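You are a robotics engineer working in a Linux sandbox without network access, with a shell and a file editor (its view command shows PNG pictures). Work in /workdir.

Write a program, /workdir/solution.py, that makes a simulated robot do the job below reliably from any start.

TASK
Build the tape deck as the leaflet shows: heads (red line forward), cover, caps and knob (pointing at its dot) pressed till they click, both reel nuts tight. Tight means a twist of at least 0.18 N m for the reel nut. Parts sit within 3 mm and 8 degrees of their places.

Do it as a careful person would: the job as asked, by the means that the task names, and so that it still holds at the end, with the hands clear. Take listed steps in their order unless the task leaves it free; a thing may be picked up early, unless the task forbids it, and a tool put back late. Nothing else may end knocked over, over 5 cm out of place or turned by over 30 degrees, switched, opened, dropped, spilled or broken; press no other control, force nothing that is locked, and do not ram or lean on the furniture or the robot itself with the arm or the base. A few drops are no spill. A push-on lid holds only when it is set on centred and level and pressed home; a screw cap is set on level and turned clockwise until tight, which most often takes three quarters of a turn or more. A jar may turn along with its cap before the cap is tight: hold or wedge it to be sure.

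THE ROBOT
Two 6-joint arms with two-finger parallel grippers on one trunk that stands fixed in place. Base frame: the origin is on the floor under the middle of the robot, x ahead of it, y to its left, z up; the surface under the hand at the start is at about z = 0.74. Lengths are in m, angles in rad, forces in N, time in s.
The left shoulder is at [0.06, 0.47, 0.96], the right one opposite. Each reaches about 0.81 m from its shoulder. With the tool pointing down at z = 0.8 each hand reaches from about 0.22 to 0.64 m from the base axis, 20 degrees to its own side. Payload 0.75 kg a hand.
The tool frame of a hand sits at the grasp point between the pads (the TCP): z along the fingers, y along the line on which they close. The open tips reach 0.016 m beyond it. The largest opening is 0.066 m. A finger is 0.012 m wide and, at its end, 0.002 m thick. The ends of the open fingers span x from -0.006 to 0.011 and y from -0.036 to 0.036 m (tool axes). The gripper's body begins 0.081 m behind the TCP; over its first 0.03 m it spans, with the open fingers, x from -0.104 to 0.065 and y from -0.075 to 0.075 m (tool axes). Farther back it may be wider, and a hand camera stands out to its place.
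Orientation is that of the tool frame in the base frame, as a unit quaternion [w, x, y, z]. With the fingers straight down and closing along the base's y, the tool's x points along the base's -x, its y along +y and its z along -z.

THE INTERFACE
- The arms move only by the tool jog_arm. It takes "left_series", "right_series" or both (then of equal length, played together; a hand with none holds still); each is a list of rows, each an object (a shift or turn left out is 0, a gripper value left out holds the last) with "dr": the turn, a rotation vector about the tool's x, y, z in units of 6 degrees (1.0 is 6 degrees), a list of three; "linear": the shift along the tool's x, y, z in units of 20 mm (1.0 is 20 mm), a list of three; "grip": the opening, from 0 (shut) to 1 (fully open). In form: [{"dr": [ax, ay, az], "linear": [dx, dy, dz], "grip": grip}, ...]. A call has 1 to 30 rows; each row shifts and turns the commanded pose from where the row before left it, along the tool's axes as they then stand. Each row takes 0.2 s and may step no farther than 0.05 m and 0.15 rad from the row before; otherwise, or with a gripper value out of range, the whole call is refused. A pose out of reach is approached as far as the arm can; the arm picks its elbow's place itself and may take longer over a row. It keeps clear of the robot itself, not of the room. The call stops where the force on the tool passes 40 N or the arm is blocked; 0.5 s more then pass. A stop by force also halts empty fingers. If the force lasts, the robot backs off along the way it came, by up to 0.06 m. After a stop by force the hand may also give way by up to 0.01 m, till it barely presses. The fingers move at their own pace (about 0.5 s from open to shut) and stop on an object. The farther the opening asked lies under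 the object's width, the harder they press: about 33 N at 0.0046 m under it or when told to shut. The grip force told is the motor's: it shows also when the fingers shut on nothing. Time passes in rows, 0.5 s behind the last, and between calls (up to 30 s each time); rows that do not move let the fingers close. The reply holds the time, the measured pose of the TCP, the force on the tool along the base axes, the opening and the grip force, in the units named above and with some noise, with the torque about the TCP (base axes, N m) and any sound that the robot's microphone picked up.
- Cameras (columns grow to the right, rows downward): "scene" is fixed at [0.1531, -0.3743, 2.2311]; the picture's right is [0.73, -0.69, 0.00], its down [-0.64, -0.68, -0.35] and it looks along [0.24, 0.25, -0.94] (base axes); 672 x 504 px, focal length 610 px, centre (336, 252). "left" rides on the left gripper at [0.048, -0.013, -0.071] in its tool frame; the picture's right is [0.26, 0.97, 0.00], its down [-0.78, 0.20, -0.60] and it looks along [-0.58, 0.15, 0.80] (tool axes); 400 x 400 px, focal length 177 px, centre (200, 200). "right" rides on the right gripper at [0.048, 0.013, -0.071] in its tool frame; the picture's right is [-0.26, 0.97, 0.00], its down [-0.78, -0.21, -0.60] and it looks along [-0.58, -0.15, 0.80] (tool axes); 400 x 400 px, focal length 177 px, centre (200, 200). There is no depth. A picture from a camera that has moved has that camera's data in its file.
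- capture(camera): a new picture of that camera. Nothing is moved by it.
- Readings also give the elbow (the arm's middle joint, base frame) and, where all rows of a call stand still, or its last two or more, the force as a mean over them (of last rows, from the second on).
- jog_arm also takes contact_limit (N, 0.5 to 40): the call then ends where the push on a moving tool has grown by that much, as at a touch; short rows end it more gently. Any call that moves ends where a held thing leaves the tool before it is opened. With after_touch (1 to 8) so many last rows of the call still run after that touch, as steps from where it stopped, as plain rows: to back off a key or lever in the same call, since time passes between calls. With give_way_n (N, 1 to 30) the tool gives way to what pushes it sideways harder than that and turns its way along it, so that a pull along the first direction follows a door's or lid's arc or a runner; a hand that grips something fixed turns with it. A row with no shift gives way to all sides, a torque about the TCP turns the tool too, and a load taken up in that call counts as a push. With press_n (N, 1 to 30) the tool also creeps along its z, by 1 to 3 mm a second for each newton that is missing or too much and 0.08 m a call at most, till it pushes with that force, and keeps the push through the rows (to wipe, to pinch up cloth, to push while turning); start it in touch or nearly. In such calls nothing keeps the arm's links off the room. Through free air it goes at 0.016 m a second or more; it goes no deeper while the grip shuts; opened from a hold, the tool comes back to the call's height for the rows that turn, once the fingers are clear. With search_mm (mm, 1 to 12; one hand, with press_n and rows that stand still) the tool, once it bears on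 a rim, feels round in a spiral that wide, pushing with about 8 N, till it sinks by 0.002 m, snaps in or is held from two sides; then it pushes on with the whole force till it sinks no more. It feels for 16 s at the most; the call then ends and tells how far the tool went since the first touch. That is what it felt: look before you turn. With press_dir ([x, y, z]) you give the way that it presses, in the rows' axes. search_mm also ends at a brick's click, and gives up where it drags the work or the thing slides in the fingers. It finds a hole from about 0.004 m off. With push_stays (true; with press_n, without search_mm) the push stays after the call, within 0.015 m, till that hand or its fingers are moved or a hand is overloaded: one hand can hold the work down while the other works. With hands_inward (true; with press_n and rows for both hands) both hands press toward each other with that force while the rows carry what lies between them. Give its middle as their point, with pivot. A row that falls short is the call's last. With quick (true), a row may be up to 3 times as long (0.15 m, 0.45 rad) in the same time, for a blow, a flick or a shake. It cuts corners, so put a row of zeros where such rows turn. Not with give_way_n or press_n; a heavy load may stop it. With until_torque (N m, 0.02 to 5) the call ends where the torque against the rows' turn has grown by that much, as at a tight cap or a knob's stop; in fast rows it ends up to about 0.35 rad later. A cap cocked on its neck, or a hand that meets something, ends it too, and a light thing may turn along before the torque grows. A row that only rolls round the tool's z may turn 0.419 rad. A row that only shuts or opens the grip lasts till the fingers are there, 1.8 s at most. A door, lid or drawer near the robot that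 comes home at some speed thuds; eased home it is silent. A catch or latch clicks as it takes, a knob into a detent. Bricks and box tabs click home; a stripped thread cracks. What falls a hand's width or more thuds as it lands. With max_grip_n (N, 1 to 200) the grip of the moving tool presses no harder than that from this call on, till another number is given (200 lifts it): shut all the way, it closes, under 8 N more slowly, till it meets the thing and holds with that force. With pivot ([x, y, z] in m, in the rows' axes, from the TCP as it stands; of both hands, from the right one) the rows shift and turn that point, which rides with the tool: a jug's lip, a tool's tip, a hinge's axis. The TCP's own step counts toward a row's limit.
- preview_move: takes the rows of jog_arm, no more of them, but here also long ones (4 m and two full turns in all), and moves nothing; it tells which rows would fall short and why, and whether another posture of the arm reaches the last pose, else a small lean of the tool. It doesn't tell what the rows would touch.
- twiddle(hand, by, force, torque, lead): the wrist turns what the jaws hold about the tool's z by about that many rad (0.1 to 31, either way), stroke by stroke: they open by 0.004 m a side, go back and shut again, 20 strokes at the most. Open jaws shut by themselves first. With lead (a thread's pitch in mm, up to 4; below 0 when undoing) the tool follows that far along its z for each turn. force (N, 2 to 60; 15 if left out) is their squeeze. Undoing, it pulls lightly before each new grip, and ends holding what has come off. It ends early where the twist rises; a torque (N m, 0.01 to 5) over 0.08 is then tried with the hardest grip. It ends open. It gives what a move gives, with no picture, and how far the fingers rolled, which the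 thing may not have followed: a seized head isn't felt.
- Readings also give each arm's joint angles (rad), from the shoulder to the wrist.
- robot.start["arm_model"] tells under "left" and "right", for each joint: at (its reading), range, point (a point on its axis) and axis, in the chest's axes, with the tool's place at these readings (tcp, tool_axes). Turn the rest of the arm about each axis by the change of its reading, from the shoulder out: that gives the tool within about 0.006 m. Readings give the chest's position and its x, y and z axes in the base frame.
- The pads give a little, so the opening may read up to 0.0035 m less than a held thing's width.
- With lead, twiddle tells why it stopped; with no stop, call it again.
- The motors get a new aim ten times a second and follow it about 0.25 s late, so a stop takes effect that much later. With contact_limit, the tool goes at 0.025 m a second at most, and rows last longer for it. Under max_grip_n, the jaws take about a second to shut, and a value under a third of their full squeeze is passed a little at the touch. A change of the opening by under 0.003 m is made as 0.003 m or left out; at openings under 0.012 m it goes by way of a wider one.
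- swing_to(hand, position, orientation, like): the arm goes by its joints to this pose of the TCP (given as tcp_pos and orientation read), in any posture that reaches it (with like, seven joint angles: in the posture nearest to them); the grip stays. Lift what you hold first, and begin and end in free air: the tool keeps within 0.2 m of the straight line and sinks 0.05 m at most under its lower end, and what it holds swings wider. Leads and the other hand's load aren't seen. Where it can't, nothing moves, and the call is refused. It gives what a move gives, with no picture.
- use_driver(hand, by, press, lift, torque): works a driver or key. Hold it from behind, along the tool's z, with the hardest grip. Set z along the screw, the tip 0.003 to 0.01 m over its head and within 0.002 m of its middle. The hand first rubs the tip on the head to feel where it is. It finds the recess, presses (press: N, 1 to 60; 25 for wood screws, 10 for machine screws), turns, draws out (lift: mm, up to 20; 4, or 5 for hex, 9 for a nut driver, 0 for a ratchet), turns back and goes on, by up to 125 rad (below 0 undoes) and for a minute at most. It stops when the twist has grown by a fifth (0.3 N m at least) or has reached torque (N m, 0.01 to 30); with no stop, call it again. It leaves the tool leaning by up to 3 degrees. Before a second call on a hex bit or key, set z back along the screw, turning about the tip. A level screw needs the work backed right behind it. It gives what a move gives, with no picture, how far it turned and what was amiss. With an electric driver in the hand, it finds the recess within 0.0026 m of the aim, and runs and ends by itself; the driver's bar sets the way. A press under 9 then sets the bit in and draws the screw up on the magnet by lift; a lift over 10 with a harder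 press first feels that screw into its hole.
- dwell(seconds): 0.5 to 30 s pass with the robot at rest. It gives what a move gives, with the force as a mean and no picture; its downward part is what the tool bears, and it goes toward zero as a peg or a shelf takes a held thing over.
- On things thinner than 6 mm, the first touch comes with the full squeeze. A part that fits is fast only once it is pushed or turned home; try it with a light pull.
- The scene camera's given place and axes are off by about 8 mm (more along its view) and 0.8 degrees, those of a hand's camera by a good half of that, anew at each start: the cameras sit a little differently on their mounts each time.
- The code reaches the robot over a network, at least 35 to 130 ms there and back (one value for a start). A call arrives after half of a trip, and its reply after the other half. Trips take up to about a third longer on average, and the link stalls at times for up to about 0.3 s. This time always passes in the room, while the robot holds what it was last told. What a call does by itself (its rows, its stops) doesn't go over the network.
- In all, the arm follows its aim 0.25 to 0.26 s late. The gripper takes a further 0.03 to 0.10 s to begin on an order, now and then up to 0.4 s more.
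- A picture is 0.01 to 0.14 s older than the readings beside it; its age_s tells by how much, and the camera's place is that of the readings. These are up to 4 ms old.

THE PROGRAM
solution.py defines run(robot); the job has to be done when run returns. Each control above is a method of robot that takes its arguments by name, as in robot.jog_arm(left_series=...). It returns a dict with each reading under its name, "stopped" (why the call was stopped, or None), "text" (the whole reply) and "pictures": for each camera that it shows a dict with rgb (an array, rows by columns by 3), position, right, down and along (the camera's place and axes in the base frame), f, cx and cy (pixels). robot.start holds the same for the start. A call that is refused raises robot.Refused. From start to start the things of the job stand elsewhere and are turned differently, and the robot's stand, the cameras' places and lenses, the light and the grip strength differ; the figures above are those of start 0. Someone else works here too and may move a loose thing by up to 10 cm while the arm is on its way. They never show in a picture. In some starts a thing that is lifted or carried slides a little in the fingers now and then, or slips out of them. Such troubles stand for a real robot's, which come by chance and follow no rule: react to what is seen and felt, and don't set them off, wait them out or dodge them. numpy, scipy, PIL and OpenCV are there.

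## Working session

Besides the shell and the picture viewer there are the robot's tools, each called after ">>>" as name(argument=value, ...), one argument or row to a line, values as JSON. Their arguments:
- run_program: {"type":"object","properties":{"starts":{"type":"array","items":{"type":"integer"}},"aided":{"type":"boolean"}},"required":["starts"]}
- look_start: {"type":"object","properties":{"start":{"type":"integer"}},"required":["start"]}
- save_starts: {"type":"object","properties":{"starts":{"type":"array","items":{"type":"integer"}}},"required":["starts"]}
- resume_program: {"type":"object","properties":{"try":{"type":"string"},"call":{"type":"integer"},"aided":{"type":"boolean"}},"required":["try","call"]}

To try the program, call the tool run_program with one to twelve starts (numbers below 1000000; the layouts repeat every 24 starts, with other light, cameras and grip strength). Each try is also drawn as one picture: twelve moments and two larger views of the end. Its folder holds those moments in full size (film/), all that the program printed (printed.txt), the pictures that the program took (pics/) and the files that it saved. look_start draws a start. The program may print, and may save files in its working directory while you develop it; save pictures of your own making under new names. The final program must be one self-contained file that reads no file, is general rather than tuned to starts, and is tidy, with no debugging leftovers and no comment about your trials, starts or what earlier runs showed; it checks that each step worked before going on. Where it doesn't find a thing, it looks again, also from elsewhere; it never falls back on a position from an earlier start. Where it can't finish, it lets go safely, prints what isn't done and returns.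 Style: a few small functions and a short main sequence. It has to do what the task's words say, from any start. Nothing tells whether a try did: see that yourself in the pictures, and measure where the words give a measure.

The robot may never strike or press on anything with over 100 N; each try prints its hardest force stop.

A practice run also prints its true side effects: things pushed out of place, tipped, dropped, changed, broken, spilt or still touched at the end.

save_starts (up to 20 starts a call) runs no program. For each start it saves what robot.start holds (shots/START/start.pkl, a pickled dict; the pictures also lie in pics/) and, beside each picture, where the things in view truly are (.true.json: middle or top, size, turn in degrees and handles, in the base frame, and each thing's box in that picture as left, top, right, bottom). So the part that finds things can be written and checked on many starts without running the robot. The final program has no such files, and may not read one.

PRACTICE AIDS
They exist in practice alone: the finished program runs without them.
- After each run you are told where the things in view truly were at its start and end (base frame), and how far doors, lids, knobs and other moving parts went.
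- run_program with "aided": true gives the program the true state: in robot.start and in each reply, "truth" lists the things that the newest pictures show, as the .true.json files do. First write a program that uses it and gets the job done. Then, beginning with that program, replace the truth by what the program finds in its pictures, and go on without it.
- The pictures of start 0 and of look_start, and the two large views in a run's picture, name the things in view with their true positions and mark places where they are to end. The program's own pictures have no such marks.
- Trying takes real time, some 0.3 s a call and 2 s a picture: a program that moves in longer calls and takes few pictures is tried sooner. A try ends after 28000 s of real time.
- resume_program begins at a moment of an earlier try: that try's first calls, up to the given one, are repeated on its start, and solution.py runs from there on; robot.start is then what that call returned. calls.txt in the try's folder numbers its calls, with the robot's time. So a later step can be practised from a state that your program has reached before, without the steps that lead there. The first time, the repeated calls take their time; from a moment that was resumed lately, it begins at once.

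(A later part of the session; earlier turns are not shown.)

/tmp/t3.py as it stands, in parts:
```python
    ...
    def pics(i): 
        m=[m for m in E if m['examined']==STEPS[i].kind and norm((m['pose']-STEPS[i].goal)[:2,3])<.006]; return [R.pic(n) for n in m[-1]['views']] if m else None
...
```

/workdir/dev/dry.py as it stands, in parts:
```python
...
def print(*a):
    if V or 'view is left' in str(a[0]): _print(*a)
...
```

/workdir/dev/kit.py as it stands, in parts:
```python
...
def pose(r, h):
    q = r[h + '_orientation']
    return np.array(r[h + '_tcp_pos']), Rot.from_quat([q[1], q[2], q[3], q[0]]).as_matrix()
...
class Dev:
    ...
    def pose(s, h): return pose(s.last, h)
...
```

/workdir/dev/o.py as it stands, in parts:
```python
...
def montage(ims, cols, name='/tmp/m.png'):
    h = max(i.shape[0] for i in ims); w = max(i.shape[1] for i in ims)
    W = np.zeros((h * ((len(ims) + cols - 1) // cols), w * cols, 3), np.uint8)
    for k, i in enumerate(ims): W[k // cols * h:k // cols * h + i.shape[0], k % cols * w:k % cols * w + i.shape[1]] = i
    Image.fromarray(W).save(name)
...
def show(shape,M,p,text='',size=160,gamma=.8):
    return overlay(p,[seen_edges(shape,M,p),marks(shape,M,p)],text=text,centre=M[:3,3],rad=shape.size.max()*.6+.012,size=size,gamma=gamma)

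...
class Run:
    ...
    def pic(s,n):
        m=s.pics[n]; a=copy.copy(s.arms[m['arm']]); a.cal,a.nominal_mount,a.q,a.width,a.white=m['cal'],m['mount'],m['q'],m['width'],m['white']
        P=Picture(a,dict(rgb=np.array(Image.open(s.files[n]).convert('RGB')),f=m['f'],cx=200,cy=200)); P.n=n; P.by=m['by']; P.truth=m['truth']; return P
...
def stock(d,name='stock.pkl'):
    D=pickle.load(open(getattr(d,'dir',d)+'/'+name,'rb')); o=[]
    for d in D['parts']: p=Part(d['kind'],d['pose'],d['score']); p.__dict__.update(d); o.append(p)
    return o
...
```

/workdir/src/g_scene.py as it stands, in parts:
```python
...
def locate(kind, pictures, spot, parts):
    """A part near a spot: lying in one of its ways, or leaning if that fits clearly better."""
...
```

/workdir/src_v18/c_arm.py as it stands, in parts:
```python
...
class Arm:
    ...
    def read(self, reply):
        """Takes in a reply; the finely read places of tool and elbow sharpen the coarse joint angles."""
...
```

```bash
cd /workdir && cat src/f_vision.py && cat dev/t_cov3.py && cat dev/drop.py dev/exp8.py
```

```text
# ---------------------------------------------------------------- finding a shape's pose in pictures

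BLURS = (3.2, 1.5, 0)
ONE_WAY_UP = ('cap', 'reel nut')


def paint_map(picture, name):
    """How much each pixel looks like a paint, from 0 to 1."""
    r, g, b = np.moveaxis(picture.rgb / np.float32(picture.arm.white), -1, 0)
    red, blue = np.log((r + 12) / (g + 12)), np.log((b + 12) / (g + 12))
    purple, warm = red + blue, (red - blue) / 2
    return {'red': lambda: ramp(purple, .12, .45) * ramp(red, .1, .3) * ramp(r, 10, 40),
            'green': lambda: ramp(red, .1, -.1) * ramp(blue, -.04, -.16) * ramp(purple, -.15, -.35),
            'blue': lambda: ramp(warm, -.05, -.25) * ramp(blue, .1, .25),
            'teal': lambda: ramp(red, -.03, -.15) * ramp(abs(blue - .02), .25, .12) * ramp(purple, 0, -.1),
            'brass': lambda: np.maximum(ramp(purple, -.1, -.3) * ramp(red, -.2, -.08), .6 * ramp(g, 215, 240)),
            'pine': lambda: ramp(purple, -.02, -.12) * ramp(warm, .04, .14) * ramp(g, 50, 90),
            'steel': lambda: ramp(abs(warm), .2, .1) * ramp(abs(purple - .03), .2, .1) * ramp(g, 25, 85),
            'white': lambda: ramp(abs(warm), .3, .15) * ramp(g / (cv2.GaussianBlur(g, (0, 0), 3) + 5), 1, 1.4),
            'black': lambda: ramp(abs(warm) + g / 1000, .28, .17) * ramp(abs(purple - .04), .3, .15) * ramp(g, 170, 80),
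            'hole': lambda: ramp(g / (cv2.GaussianBlur(g, (0, 0), 3) + 5), .9, .4)}[name]()


def edge_map(rgb):
    """Direction (as a doubled angle) and sharpness of colour edges, near 1 on any clear edge."""
    r, g, b = np.moveaxis(cv2.GaussianBlur(rgb, (0, 0), .6), -1, 0)
    level = cv2.GaussianBlur(r + g + b, (0, 0), 2.5) + 60
    shares = np.stack([r - g, b - g], -1) / (r + g + b + 40)[..., None]
    slope = [cv2.Scharr(np.dstack([r + g + b, shares]), -1, *d, scale=1 / 32) for d in ((1, 0), (0, 1))]
    dx, dy = (np.dstack([s[..., 0] / level, 6 * s[..., 1:]]) for s in slope)
    doubled = np.dstack([(dy * dy - dx * dx).sum(2), -2 * (dx * dy).sum(2)])
    size = np.sqrt(np.hypot(doubled[..., 0], doubled[..., 1])) + 1e-6
    return doubled / (size * (cv2.dilate(size, np.ones((3, 3))) + .07))[..., None]


def layer(picture, name, level):
    """A picture's map of edges or of one paint at a level of blur, in thousandths."""
    if (name, level) not in picture.layers:
        if BLURS[level]:
            gain = 1 + .45 * BLURS[level] if name == 'edges' else 1
            made = gain * cv2.GaussianBlur(np.float32(layer(picture, name, 2)), (0, 0), BLURS[level] * (1 if name == 'edges' else .6))
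        elif name == 'edges':
            made = 1000 * edge_map(picture.rgb) * picture.free[..., None]
        else:
            made = 1000 * paint_map(picture, name) * picture.free
        picture.layers[name, level] = np.int16(made)
    return picture.layers[name, level]


def look_up(image, u, v):
    return cv2.remap(image, u, v, cv2.INTER_LINEAR)


def agreement(shape, poses, picture, level):
    """How well each pose of the shape explains the picture: about 1 where all fits, 0 where nothing is seen."""
    M = np.float32(picture.view @ poses)
    R, t = M[:, :3, :3], M[:, :3, 3:]
    eye = -(t * R).sum(1)
    focal, (cx, cy) = np.float32(picture.focal), np.float32(picture.centre)
    size = np.float32(shape.scale * focal / max(np.median(t[:, 2]), .03))

    def project(points):
        x, y, z = np.moveaxis((R.reshape(-1, 3) @ points.T).reshape(len(R), 3, -1) + t, 1, 0)
        zoom = focal / np.maximum(z, .01)
        return x * zoom, y * zoom, zoom

    def facing(points, normals):
        return eye @ normals.T - (points * normals).sum(1)

    E = shape.edges
    u, v, zoom = project(E[:, :3])
    du, dv, dz = np.moveaxis((R.reshape(-1, 3) @ E[:, 3:6].T).reshape(len(R), 3, -1), 1, 0)
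    du, dv = du - u * dz / focal, dv - v * dz / focal
    length = np.sqrt(du * du + dv * dv) + np.float32(1e-9)
    one, other = facing(E[:, :3], E[:, 6:9]) > 0, facing(E[:, :3], E[:, 9:12]) > 0
    found = look_up(layer(picture, 'edges', level), u + cx, v + cy)
    fits = (found[..., 0] * (du * du - dv * dv) + found[..., 1] * (2 * du * dv)) / (1000 * length)
    fits -= np.float32(.15) * length * look_up(picture.free, u + cx, v + cy)
    score = (fits * zoom * ((one ^ other) + (one & other) * E[:, 12])).sum(1) / (3.5 * size)
    middle = t[:, :2, 0] * focal / t[:, 2]
    across = np.sign((u - middle[:, :1]) * dv - (v - middle[:, 1:]) * du) * (.06 * size + 1) / length
    inside, outside = (look_up(layer(picture, shape.paint, level), u + cx + k * dv, v + cy - k * du) for k in (-across, across))
    seen = look_up(picture.free, u + cx + across * dv, v + cy - across * du)
    score += ((inside - outside) * seen * length * zoom * (one ^ other)).sum(1) / (9000 * size)
    for paint, S in shape.spots.items():
        u, v, zoom = project(S[:, :3])
        area = np.maximum(facing(S[:, :3], S[:, 3:6]), 0) * zoom * zoom * zoom * (S[:, 6] / focal)
        if shape.mirror and paint in (shape.paint, 'hole'):
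            view, up = unit(eye), np.float32(picture.up @ poses[:, :3, :3])
            area *= .2 + .8 * ramp(2 * (view @ S[:, 3:6].T) * (up @ S[:, 3:6].T) - (view * up).sum(1)[:, None], -.1, .3)
        shown = look_up(layer(picture, paint, level), u + cx, v + cy) / np.float32(1000) - S[:, 7]
        score += (shown * area * look_up(picture.free, u + cx, v + cy)).sum(1) / size ** 2 * (.4 if paint == shape.paint else 1)
    return score


def jitter(poses, noise):
    """Poses shifted and turned about their own origins, along the axes of the frame they are given in."""
    moved = poses.copy()
    moved[:, :3, :3] = Rotation.from_rotvec(noise[:, 3:]).as_matrix() @ poses[:, :3, :3]
    moved[:, :3, 3] += noise[:, :3]
    return moved


def surprise(poses, expected, shifts, angle):
    """What it costs poses to differ from the expected one, given the usual shifts along the axes and the usual turn."""
    moved = (poses[:, :3, 3] - expected[:3, 3]) / shifts
    turned = norm(poses[:, :3, :3] - expected[:3, :3], axis=(1, 2)) / (2 ** .5 * angle)
    return .05 * (np.log1p(moved ** 2).sum(1) + np.log1p(turned ** 2))


def search(shape, pictures, starts, spread, count=600, rounds=9, cost=lambda poses: 0):
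    """Best pose and its agreement, sought around the starts; spread gives the doubt in shift and turn."""
    spread = np.array(spread, float)
    pixel = np.mean([norm(p.camera[:3, 3] - starts[0, :3, 3]) / p.focal for p in pictures])
    one_pixel = np.repeat([pixel, pixel / (.6 * shape.scale)], 3)
    poses = starts[np.arange(count) % len(starts)]
    poses, kept = jitter(poses, RANDOM.normal(size=(count, 6)) * spread), poses[:0]
    few = max(count // 4, 60)
    for step in np.geomspace(max(2.5, .03 * shape.scale / pixel), .12, rounds):
        level = 0 if step > 2 else 1 if step > .8 else 2
        poses = np.r_[kept, poses]
        score = np.mean([agreement(shape, poses, p, level) for p in pictures], 0)
        order = np.argsort(cost(poses) - score)
        kept = poses[order[:max(3, int(few * min(step, 2.5) / 12))]]
        noise = RANDOM.normal(size=(few, 6)) * np.minimum(.6 * step * one_pixel, .5 * spread)
        poses = jitter(kept[np.arange(few) % len(kept)], noise)
    return kept[0], score[order[0]]


def tones(picture, poses, lines, normal, mix):
    """A mix of the logarithms of red and green along lines on one face of each pose, and how well that face is seen."""
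    uv = picture.project(place(poses, lines.reshape(-1, 3) * MM))
    tone = np.log(sample(picture.rgb, uv) / picture.arm.white + 25)[..., :2] @ mix
    facing = unit(place(inv(poses), [picture.camera[:3, 3]])[:, 0] - lines.mean((0, 1)) * MM) @ normal
    return tone.reshape(len(poses), len(lines), -1).mean(2), ramp(facing, .15, .45) * ramp(sample(picture.free, uv).mean(1), .6, 1)


def weighed(findings):
    return sum(value * weight for value, weight in findings) / np.maximum(sum(weight for _, weight in findings), 1)


def stripe_shown(pictures, poses, start, end, normal, mix, leeway):
    """By how much a line, sought a few half millimetres to either side, stands out from both of its sides."""
    lines = np.linspace(start, end, 8) + np.arange(-6 - leeway, 7 + leeway)[:, None, None] * EY / 2
    return weighed([(np.maximum(t[:, 6:-6] - np.maximum(t[:, :-12], t[:, 12:]), 0).max(1), weight)
                    for t, weight in (tones(p, poses, lines, normal, mix) for p in pictures)])


def orient(kind, pose, pictures):
    """The pose turned till the knob's pointer, the cover's open front, a head's red line or a blind hole lies where it is seen."""
    if kind == 'knob':
        spins = turn(EZ, np.arange(360) * DEG)
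        poses = pose @ np.r_[spins, turn(EX, np.pi) @ spins]
        shown = stripe_shown(pictures, poses, (3, 0, 9.3), (11, 0, 9.3), EZ, [0, .2], 2)
        shown = gaussian_filter1d(shown.reshape(2, -1), 5, mode='wrap').ravel()
    elif kind == 'cover' and pose[2, 2] > .9:
        poses, face = pose @ turn(EZ, [0, np.pi]), np.stack(grid([-24], np.linspace(-45, 45, 12), np.linspace(-12, 9, 6)), -1)
        shown = weighed([(t[:, 0] - .05, weight) for t, weight in (tones(p, poses, face[None], -EX, [1, -1]) for p in pictures)])
    elif kind.endswith('head'):
        poses = pose @ turn(EZ, np.arange(4) * np.pi / 2)
        shown = (stripe_shown(pictures, poses, (-9.5, 0, 10), (-3, 0, 10), EZ, [.35, -.35], 6)
                 + stripe_shown(pictures, poses, (-11, 0, -6), (-11, 0, 8), -EX, [.35, -.35], 6))
    elif kind in ONE_WAY_UP:
        poses, (width, _, height) = pose @ turn(EX, [0, np.pi]), SHAPES[kind].size / MM
        rings = np.r_[[circle(.35 * width, 8)], circle(1, 8) + np.r_[[0 * EZ], circle(1.5, 6)][:, None]] - height / 2 * EZ
        least = .22 + .6 * ramp(poses[:, 2, 2], 0, -1)
        shown = weighed([(t[:, 0] - t[:, 1:].min(1) - least, weight) for t, weight in (tones(p, poses, rings, -EZ, [1, 1]) for p in pictures)])
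    else:
        return pose
    say('orient', kind, shown.argmax(), '%.2f %.2f' % (shown.max(), shown[0]))
    return poses[shown.argmax()] if shown.max() - np.median(shown) > .05 else pose
exec(open('/workdir/dev/o.py').read())
from multiprocessing import Pool
def say(*a): pass
def one(a):
    run,s,i=a; R=Run(run,s); m=R.meta[i]; pics=[R.pic(n) for n in m['views']]; kind=m['inspected']
    parts=[p for p in stock(R,'after3.pkl' if run==52 else 'stock.pkl') if p.kind!=kind]; t=time.time()
    p=locate(kind,pics,m['pose'][:3,3],parts)
    return '%d:%d %4d was %.2f now %.2f %s up %s  moved %.1f turned %.1f  %.1fs'%(run,s,m['n'],m['score'],p.score,(p.middle*1e3).round(),p.pose[2,:3].round(2),norm(p.middle-m['pose'][:3,3])*1e3,norm(untwist(inv(m['pose'])@p.pose)[3:])/DEG,time.time()-t),[show(p.shape,p.pose,q,'%d %d %.2f'%(s,m['n'],p.score),size=200,gamma=.6) for q in pics[:3]]
jobs=[]
for s in (170,171,172,174,175,177):
    ms=[i for i,m in enumerate(metas(52,s)) if m.get('inspected')=='cover' and m['score']>.55][1:6]; jobs+=[(52,s,i) for i in ms]
n=len(jobs)
for s in range(168,192):
    r=50 if s<180 else 51
    jobs+=[(r,s,i) for i,m in enumerate(metas(r,s)) if m.get('inspected')=='cover' and m['score']>.55][:2]
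ims=[]
with Pool(2) as P:
    for k,(l,im) in enumerate(P.imap(one,jobs)):
        print(l,flush=True)
        if k<n and k%2==0: ims+=im
montage(ims,6)


_travel, _do_step = Arm.travel, do_step
_dice = np.random.default_rng()
def _travel2(self, goal, room):
    if self.load is None or not _state.get('drop'): return _travel(self, goal, room)
    _state['drop'] = False; share = _dice.uniform(.1, 1.05)
    def jog(rows, **o):
        k = min(int(share * len(rows)), len(rows) - 1); rows = [dict(r) for r in rows[:k + 2]]
        rows[k]['grip'] = min(1, (self.width + .02) / OPEN); self.load = None
        Arm.jog(self, rows, **o)
    self.jog = jog
    try: self.follow(self.route(goal, room))
    finally: del self.jog
    self.opening = self.width
    say('DROPPED at %.2f' % share, place(self.tool(), TIP * EZ) * 1e3)
    raise Trouble('it has slipped out of the fingers')
Arm.travel = _travel2
def do_step(bench, step):
    _state['drop'] = step.kind in DROP
    return _do_step(bench, step)
def inspect_all(bench):
    say('missing', missing(bench.parts))
    for kind in missing(bench.parts):
        bench.seek(kind)
    for p in sorted([p for p in bench.parts if p.kind not in FIXTURES and not p.checked], key=lambda p: p.middle[1]):
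        if p in bench.parts:
            try:
                q = bench.inspect(p)
                if not q or q.kind != p.kind: say('LOST', p.kind); bench.seek(p.kind, p.middle)
            except Trouble as e: say('TROUBLE', e)
    say('missing', missing(bench.parts))
    save(bench, 'inspected.pkl')
def run(robot):
    try:
        first = 0
        if RESUME:
            folder = glob.glob('/workdir/runs/' + RESUME[0])[0]
            fake = Proxy(robot); fake.start = pickle.load(open('/workdir/shots/%d/start.pkl' % (int(folder.split('start')[-1]) % 24), 'rb'))
            bench = Bench(fake); D = pickle.load(open(folder + '/after%d.pkl' % RESUME[1], 'rb')); load(bench, D, True); _state['n'] = RESUME[2] if len(RESUME) > 2 else D['n']; first = RESUME[1] + 1
            for a in bench.arms: a.read(robot.start); a.opening = min(OPEN, a.width); a.load = None
            _state['clock'] = robot.start['clock']
        else:
            bench = begin(robot)
            if INSPECT: _state['limit'] = 1500; inspect_all(bench)
        only = ONLY.get(_state.get('start')) if isinstance(ONLY, dict) else ONLY
        for i, step in list(enumerate(STEPS))[first:]:
            if only and i not in only: continue
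            say('=====', i, step.kind); _state['limit'] = _state['clock'] + (LIMIT + 400 if i > 17 else LIMIT)
            try:
                do_step(bench, step)
            except (Failure, TimeoutError) as e:
                say('FAILED', e); _print('FAILED', i, e); _state['limit'] = _state['clock'] + 60
                for arm in bench.arms: let_go(arm, bench.room())
                if not GO_ON: break
            save(bench, 'after%d.pkl' % i)
        _state['limit'] = _state['clock'] + 60
        for arm in bench.arms: arm.park(bench.room())
        say('END')
    except Exception as e:
        say(traceback.format_exc()); _print('CRASH', repr(e))
```

```bash
cd /workdir && cat dev/t_hook.py dev/o.py dev/hooks.py; cat src/b_room.py
```

```text
exec(open('/workdir/dev/o.py').read())
import time
def bench_from(run,start,name='stock.pkl'):
    class R: start=None; Refused=Exception
    R.start=pickle.load(open('/workdir/shots/%d/start.pkl'%(start%24),'rb'))
    b=Bench(R); D=pickle.load(open(glob.glob('/workdir/runs/%03d_start%d/%s'%(run,start,name))[0],'rb'))
    for a,d in zip(b.arms,D['arms']): a.__dict__.update(d)
    for d in D['parts']: p=Part(d['kind'],d['pose'],d['score']); p.__dict__.update(d); b.parts.append(p)
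    return b
CASES=[(46,16,'erase head',(144,232),None),(46,16,'erase head',(97,225),2),(46,16,'erase head',(39,191),2),(42,134,'record head',(175,313),None),(44,155,'guide roller',(161,-239),None),(42,143,'guide roller',(172,-196),None),(42,140,'guide roller',(134,-211),None),(46,136,'erase head',(196,175),'m')]
for run,start,kind,xy,way in CASES:
    b=bench_from(run,start); xy=np.array(xy)*MM
    p=min([p for p in b.parts if p.kind==kind],key=lambda p:norm(p.middle[:2]-xy))
    if way==2: p.pose=shift(*xy,TABLE)@turn(EZ,1.1)@rests(kind)[2]
    else: p.pose[:2,3]=xy
    step=next(s for s in STEPS if s.kind==kind); t=time.time()
    plan=Plan(b.arms,p,step,b.room(p)); m=plan.first_move(); t1=time.time()
    try:
        move,off=best_drag(plan,b.room(),0)
        print(start,kind,xy*1e3,'grasp %.1f'%m.cost,move.arm.name,'z',move.tool()[:3,2].round(2),'at',((move.pose[:3,3]-p.middle)*1e3).round(),'by',(off*1e3).round(),'runup %.0f'%(1e3*run_up(p,move,unit(off))),'cost %.1f'%move.cost,'t %.0f %.0f'%(t1-t,time.time()-t1),flush=True)
    except Trouble as e: print(start,kind,xy*1e3,e)
    try: ms=drag_touches(plan,b.room())
    except Trouble: continue
    offsets = circle(1, 24)[:, None] * np.arange(1, 16)[:, None] * .01
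    hooks=[m for m in ms if m.pose[2,3]<p.middle[2]]; by={}
    for m in hooks:
        c=np.maximum.accumulate(drag_costs(plan,m,offsets),1)[:,2]; s=tuple(((m.pose[:2,3]-p.middle[:2])*1e3).round().astype(int).tolist())
        by[s]=min(by.get(s,(np.inf,np.inf)),(round(float(c.min()),1),round(float(m.cost),1)))
    print('   hooks',len(hooks),by)
import os,glob,json,pickle,time,sys,copy
from PIL import Image
for _f in sorted(glob.glob('/workdir/src/*.py')): exec(compile(open(_f).read(),_f,'exec'))
np.set_printoptions(precision=3, suppress=True, linewidth=220)
def say(*a): print(*a)
class FakeRobot:
    def __init__(s,n): s.start=pickle.load(open(f'/workdir/shots/{n%24}/start.pkl','rb'))
def loadrun(run,start=None,own=False):
    d=glob.glob(f'/workdir/runs/{run:03d}_start{"*" if start is None else start}')[0] if isinstance(run,int) else run
    D=pickle.load(open(d+'/dump.pkl','rb')); n=int(d.split('start')[-1].split('_')[0]); arms={}
    for k,v in D['arms'].items():
        a=arms[k]=Arm(FakeRobot(n),k,[]); a.cal,a.doubt,a.nominal_mount=v['cal'],v['doubt'],v['nominal_mount']
    pics=[]
    for i,p in enumerate(D['pics']):
        a=arms[p['arm']]; a.q,a.width=p['q'],p['width']; c=a.cal
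        if own: a.cal=p['cal']
        P=Picture(a,dict(rgb=p['rgb'],f=p['f'],cx=200,cy=200)); P.tag=p['tag']; P.index=i; P.cal0=p['cal']; pics.append(P); a.cal=c
    return arms,pics,D
def truth(n): return json.load(open(glob.glob(f'/workdir/shots/{n%24}/pics/*scene*.true.json')[0]))['things']
def montage(ims, cols, name='/tmp/m.png'):
    h = max(i.shape[0] for i in ims); w = max(i.shape[1] for i in ims)
    W = np.zeros((h * ((len(ims) + cols - 1) // cols), w * cols, 3), np.uint8)
    for k, i in enumerate(ims): W[k // cols * h:k // cols * h + i.shape[0], k % cols * w:k % cols * w + i.shape[1]] = i
    Image.fromarray(W).save(name)
def overlay(p,pts=(),k=1,text='',centre=None,rad=None,size=200,gamma=1):
    if centre is None: A=np.array([[k,0,(k-1)/2],[0,k,(k-1)/2.]]); n=int(400*k)
    else:
        Y=place(p.view,np.array(centre)); u=p.pixels(Y); k=size/2/(rad/norm(Y)*p.focal*(norm(Y)/Y[2])**1.5); n=size; A=np.array([[k,0,n/2-k*u[0]],[0,k,n/2-k*u[1]]])
    im=cv2.warpAffine(255*(p.rgb/255)**gamma,A,(n,n),flags=cv2.INTER_CUBIC).clip(0,255).astype(np.uint8)
    for X,c in zip(pts,[(255,0,255),(0,255,255),(0,255,0),(255,255,0)]*20):
        X=np.asarray(X)
        if not len(X): continue
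        uv=X if X.shape[-1]==2 else p.project(X)
        for u in np.clip(uv@A[:,:2].T+A[:,2],-99,3000): cv2.circle(im,np.int32(u*16),11,c,-1,cv2.LINE_AA,4)
    cv2.putText(im,str(text),(3,13),0,.45,(255,255,0),1); return im

_loadrun=loadrun
def loadrun(run,start=None,own=False):
    arms,pics,D=_loadrun(run,start,own)
    for p,d in zip(pics,D['pics']): p.truth=d.get('truth')
    for a in arms.values(): a.white=D['arms'][a.name].get('white') if D['arms'][a.name].get('white') is not None else plate_colour([p for p in pics if p.arm is a][:8]) if any(p.arm is a for p in pics) else None
    return arms,pics,D

NAME={'roller spacer':'spacer','roller cap':'cap','head cover':'cover'}
def seen_edges(shape,M,p):
    E=shape.edges; eye=place(inv(M),p.camera[:3,3]); f=lambda n:((eye-E[:,:3])*n).sum(1)>0
    a,b=f(E[:,6:9]),f(E[:,9:12]); return place(M,E[(a^b)|(a&b&(E[:,12]>0)),:3])
def marks(shape,M,p):
    o=[np.zeros((0,3))]; eye=place(inv(M),p.camera[:3,3])
    for k,S in shape.spots.items():
        if k in('red','steel') and k!=shape.paint: o.append(place(M,S[(S[:,6]>0)&(((eye-S[:,:3])*S[:,3:6]).sum(1)>0),:3]))
    if 'green' in shape.spots and shape.paint!='green': o.append(place(M,[[0,0,-.018]]))
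    return np.concatenate(o)
def show(shape,M,p,text='',size=160,gamma=.8):
    return overlay(p,[seen_edges(shape,M,p),marks(shape,M,p)],text=text,centre=M[:3,3],rad=shape.size.max()*.6+.012,size=size,gamma=gamma)

def ortho(pics,z=TABLE,cell=.002,xr=(-.28,.42),yr=(-.62,.68)):
    x,y=np.meshgrid(np.arange(xr[1],xr[0],-cell),np.arange(yr[1],yr[0],-cell),indexing='ij'); P=np.stack([x,y,0*x+z],-1); A=0;W=1e-12
    for p in pics:
        uv=p.project(P); d=p.camera[:3,3]-P; w=sample(p.free,uv)*(d[...,2]/norm(d,axis=-1))**30*(place(p.view,P)[...,2]>.02)
        A=A+sample(p.rgb,uv)*w[...,None]; W=W+w
    return np.uint8(np.clip(A/W[...,None],0,255))

def runfolder(run,start): return glob.glob(f'/workdir/runs/{run:03d}_start{start}*')[0]
def metas(run,start):
    f=open(runfolder(run,start)+'/meta.pkl','rb'); o=[]
    while True:
        try: o.append(pickle.load(f))
        except Exception: return o
class Run:
    def __init__(s,run,start):
        s.dir=runfolder(run,start); s.meta=metas(run,start); s.pics={m['n']:m for m in s.meta if m.get('pic')}; s.files=dict(zip(s.pics,sorted(glob.glob(s.dir+'/pics/*.png'),key=lambda f:int(os.path.basename(f).split('_')[0]))[-len(s.pics):])); s.robot=FakeRobot(start); s.arms={k:Arm(s.robot,k,[]) for k in('left','right')}
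    def pic(s,n):
        m=s.pics[n]; a=copy.copy(s.arms[m['arm']]); a.cal,a.nominal_mount,a.q,a.width,a.white=m['cal'],m['mount'],m['q'],m['width'],m['white']
        P=Picture(a,dict(rgb=np.array(Image.open(s.files[n]).convert('RGB')),f=m['f'],cx=200,cy=200)); P.n=n; P.by=m['by']; P.truth=m['truth']; return P
    def by(s,word): return [n for n,m in s.pics.items() if word in m['by']]

def note(**k): pass
def stock(d,name='stock.pkl'):
    D=pickle.load(open(getattr(d,'dir',d)+'/'+name,'rb')); o=[]
    for d in D['parts']: p=Part(d['kind'],d['pose'],d['score']); p.__dict__.update(d); o.append(p)
    return o
def bench_of(start,names=('inspected.pkl','stock.pkl')):
    for name in names:
        fs=sorted(glob.glob(f'/workdir/runs/*_start{start}/{name}'))
        if fs: break
    b=Bench(FakeRobot(start)); D=pickle.load(open(fs[-1],'rb'))
    for a,d in zip(b.arms,D['arms']): a.__dict__.update({k:v for k,v in d.items() if k in('cal','doubt','nominal_mount','white')})
    b.parts=stock(os.path.dirname(fs[-1]),name); return b


# ==== development hooks
import pickle, time, sys, glob, os, traceback
np.set_printoptions(precision=2, suppress=True, linewidth=220)
_log = open('dev.txt', 'w'); _calls = open('jog.txt', 'w'); _meta = open('meta.pkl', 'wb'); _state = dict(n=0, clock=0, truth=None)
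def say(*a): print('%4d %5.0f' % (_state['n'], _state['clock']), *a, file=_log, flush=True)
def note(**k): pickle.dump(dict(k, n=_state['n']), _meta); _meta.flush()
class Proxy:
    def __init__(self, robot): self.robot, self.start, self.Refused = robot, robot.start, robot.Refused
    def __getattr__(self, name):
        def call(**k):
            if _state['clock'] > _state.get('limit', 1e9): raise TimeoutError('dev time limit')
            r = getattr(self.robot, name)(**k); _state['n'] += 1; _state['clock'] = r.get('clock', _state['clock']); _state['truth'] = r.get('truth'); return r
        return call
_snap = Arm.snap
def _snap2(self):
    p = _snap(self); p.n = _state['n']
    note(pic=True, arm=self.name, q=p.q, width=p.width, f=p.focal, cal=self.cal, mount=self.nominal_mount, white=getattr(self, 'white', None), by=sys._getframe(1).f_code.co_name + '<' + sys._getframe(2).f_code.co_name, truth=_state['truth'])
    return p
Arm.snap = _snap2
_jog = Arm.jog
def _jog2(self, rows, **o):
    try: r = _jog(self, rows, **o)
    except Trouble: _logjog(self, self.reply, rows, o); raise
    _logjog(self, r, rows, o); return r
def _logjog(self, r, rows, o):
    o = {k: v for k, v in o.items() if k not in ('press_dir', 'pivot')}
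    print(_state['n'], r['clock'], self.name[0], sys._getframe(2).f_code.co_name, len(rows), o or '', r['stopped'] or '', 'q', np.round(self.q * 1e3).astype(int), 'tip', place(self.tool(), [TIP_MIDDLE, 0, TIP]) * 1e3, 'w %.1f' % (self.width * 1e3), 'F', r[self.name + '_force'], 'T', r[self.name + '_ft_torque'], 'G', r[self.name + '_grip_force'],
          '|', ' / '.join(l for l in r['text'].split('\n') if not l.startswith(('left_', 'right_', 'chest', 'clock'))), file=_calls, flush=True)
Arm.jog = _jog2
def _signature(rgb): return cv2.resize(np.float32(rgb), (32, 24), interpolation=cv2.INTER_AREA)
def save(job, name):
    pickle.dump(dict(sig=_state.get('sig'), n=_state['n'], arms=[{k: v for k, v in a.__dict__.items() if k in ('cal', 'doubt', 'nominal_mount', 'white', 'lag', 'opening', 'load', 'q', 'width')} for a in job.arms],
                     parts=[{k: v for k, v in p.__dict__.items() if k != 'shape'} for p in job.parts]), open(name, 'wb'))
def load(job, D, moving=False):
    for a, d in zip(job.arms, D['arms']): a.__dict__.update({k: v for k, v in d.items() if moving or k in ('cal', 'doubt', 'nominal_mount', 'white')})
    job.parts = []
    for d in D['parts']: p = Part(d['kind'], d['pose'], d['score']); p.__dict__.update(d); job.parts.append(p)
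def begin(robot):
    """A job after its survey, from an earlier run of this start if there is one."""
    sig = _signature(robot.start['pictures']['scene']['rgb']); job = Bench(Proxy(robot))
    for f in sorted(glob.glob('/workdir/runs/*/inspected.pkl'))[::-1] * CACHE + sorted(glob.glob('/workdir/runs/*/stock.pkl'))[::-1] * CACHE:
        g = os.path.dirname(f) + '/pics/000_scene.png'
        if os.path.exists(g) and abs(_signature(cv2.imread(g)[..., ::-1]) - sig).mean() < .7:
            D = pickle.load(open(f, 'rb'))
            load(job, D); say('loaded', f); _state['start'] = int(f.split('start')[-1].split('/')[0])
            for a in job.arms: a.park(job.room())
            return job
    job.survey(); save(job, 'stock.pkl'); return job
_print = print
def print(*a, **k):
    if 'file' in k: _print(*a, **k)
    else: say('PRINT', *a)

# ---------------------------------------------------------------- the deck, the gripper and room to move

PLATE = np.array([134.6, 161.7]) * MM
TABLE, TABLE_EDGE = -74.5 * MM, -235 * MM
GUIDE_POSTS, PINCH_POST, CAPSTAN = [(-40, 138), (-40, -138)], (-92, -94), (-69, -94)
SPINDLES, KNOB_SHAFT, SOCKETS = [(58, 80), (58, -80)], (-103, 124.5), [(-68, 49), (-68, 12), (-68, -25)]
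OPEN, TIP, TIP_MIDDLE = 66 * MM, 15.5 * MM, 3 * MM
PLATFORM = np.array([.11, -.13])    # front and top of the robot's platform, from a shoulder


def box_points(xs, ys, zs, step=1000):
    """Points on the faces of a box given in mm."""
    axes = [np.linspace(a, b, int(np.ceil((b - a) / s)) + 1) for (a, b), s in zip((xs, ys, zs), np.broadcast_to(step, 3))]
    P = np.stack(grid(*axes), -1)
    return P[((P == P.min(0)) | (P == P.max(0))).any(1)] * MM


def finger_points(width):
    """Points on both fingers at an opening, shape (2, n, 3)."""
    z = np.array([15.5, 12, 8, 3, -3, -10, -18, -27, -37, -50, -64])
    back = np.minimum(15.5 - z, 67)
    low, high, inner, outer = -2 - .38 * back, 8 + .3 * back, .08 * back, 2 + .39 * back
    P = np.concatenate([np.c_[low + a * (high - low), width / 2 / MM + y, z] for a in (0, .3, .7, 1) for y in (inner, outer)])
    return np.stack([P, P * [1, -1, 1]]) * MM


BODY = np.concatenate([box_points((-18, 18), (-75, 75), (-100, -76), (18, 14, 24)),
                       box_points((40, 65), (-28, 28), (-100, -80), (13, 14, 20)),
                       box_points((-35, 25), (-25, 25), (-220, -110), (60, 25, 28)),
                       place(shift(-.106, 0, -.099) @ turn(EY, 25 * DEG), box_points((0, 66), (-25, 25), (-25, 0), (17, 13, 25)))])
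HULL = np.r_[BODY[::3], box_points((-35, 25), (-25, 25), (-230, -220)), finger_points(OPEN)[:, [11, 18, 20, 77, 84, 86]].reshape(-1, 3)]


def clear_of_self(tools):
    """Whether the gripper keeps off the arm's own column and platform, for tool poses in the shoulder's frame."""
    x, y, z = np.moveaxis(place(tools, HULL), -1, 0)
    column = x ** 2 + y ** 2 + np.maximum(z + .03, 0) ** 2
    platform = np.maximum(x - PLATFORM[0], 0) ** 2 + np.maximum(z - PLATFORM[1], 0) ** 2
    return ((column > .11 ** 2) & (platform > .014 ** 2)).all(-1)


class Room:
    """Height maps of all that the gripper must keep off."""
    CELL, HALF = 1.5 * MM, np.array([.6, .85])

    def __init__(self, solids, roofs=(), edge=TABLE_EDGE):
        """Solids are point sets, taken as their outlines from above at their greatest height; roofs have room below."""
        self.roofs, self.edge, heights = roofs, edge, np.full(np.int32(2 * self.HALF / self.CELL), TABLE, np.float32)
        for points in sorted(solids, key=lambda P: P[:, 2].max()):
            outline = cv2.convexHull(np.int32(((points[:, :2] + self.HALF) / self.CELL)[:, ::-1] * 16 - 8))
            cv2.fillConvexPoly(heights, outline, float(points[:, 2].max()), cv2.LINE_8, 4)
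        self.maps = {k: cv2.dilate(heights, np.ones((2 * k + 1,) * 2)) for k in (0, 1, 2, 6)}

    def above(self, points, margin):
        """Height of points over what lies within a margin of so many cells."""
        x, y, z = (np.float32(points[..., k]) for k in range(3))
        heights = self.maps[margin]
        i, j = (np.clip(np.int32((a + np.float32(half)) / self.CELL), 0, n - 1) for a, half, n in zip((x, y), self.HALF, heights.shape))
        free = z - heights.take(i * heights.shape[1] + j)
        for (a, b, level), radius, half in self.roofs:
            under = (x - a) ** 2 + (y - b) ** 2 < (radius + margin * self.CELL) ** 2
            free[under] = np.minimum(free[under], abs(z[under] - level) - half)
        return free

    def fingers(self, tools, width, margin=1):
        return self.above(place(tools, finger_points(width).reshape(-1, 3)), margin).min(-1)

    def body(self, tools, margin=2):
        return self.above(place(tools, BODY), margin).min(-1)

    def clearance(self, tools, width, load=None):
        """Least height of the gripper (and of the points it carries) over things, for each tool pose."""
        free = np.minimum(self.fingers(tools, width), self.body(tools))
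        return free if load is None else np.minimum(free, self.above(place(tools, load), 1).min(-1))


def block(xs, ys, top):
    return box_points(xs, ys, (top - 1, top))


def disc(x, y, radius, top):
    a = np.arange(16) * np.pi / 8
    return np.c_[x + radius * np.cos(a), y + radius * np.sin(a), np.full(16, top)] * MM


DECK = ([block((-135, 135), (-170, 170), 0), block((-88, -48), (-46, 70), 10), disc(*CAPSTAN, 4, 25),
         disc(*KNOB_SHAFT, 3, 12)] + [disc(*p, 3, 33) for p in GUIDE_POSTS + [PINCH_POST]]
        + [disc(*p, 4, 37) for p in SPINDLES])
```

```bash
cd /workdir && cat > dev/t_cov4.py <<'EOF'
exec(open('/workdir/dev/o.py').read())
from multiprocessing import Pool
def one(a):
    run,s,n=a; R=Run(run,s); m=[m for m in R.meta if m.get('inspected')=='cover' and m['n']==n][0]; pics=[R.pic(n) for n in m['views']]; kind=m['inspected']
    parts=[p for p in stock(R,'stock.pkl') if p.kind!=kind]; t=time.time()
    p=locate(kind,pics,m['pose'][:3,3],parts)
    print(s,'was x',m['pose'][:3,0].round(2),'up',m['pose'][2,:3].round(2),'%.2f'%m['score'],'now x',p.pose[:3,0].round(2),'up',p.pose[2,:3].round(2),'%.2f'%p.score,p.middle*1e3,time.time()-t)
    return [show(p.shape,p.pose,q,'%d %d %.2f'%(s,m['n'],p.score),size=300,gamma=.6) for q in pics[:4]]
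ims=[]
with Pool(2) as P:
    for im in P.imap(one,[(50,174,325),(51,190,324)]): ims+=im
montage(ims,4)
EOF
python3 dev/t_cov4.py
```

```text
orient cover 0 0.03 0.03
190 was x [-1.  0.  0.] up [0. 0. 1.] 1.02 now x [ 0.97 -0.   -0.26] up [-0.26 -0.02  0.97] 1.41 [-63.034  12.786  23.026] 8.583223342895508
```

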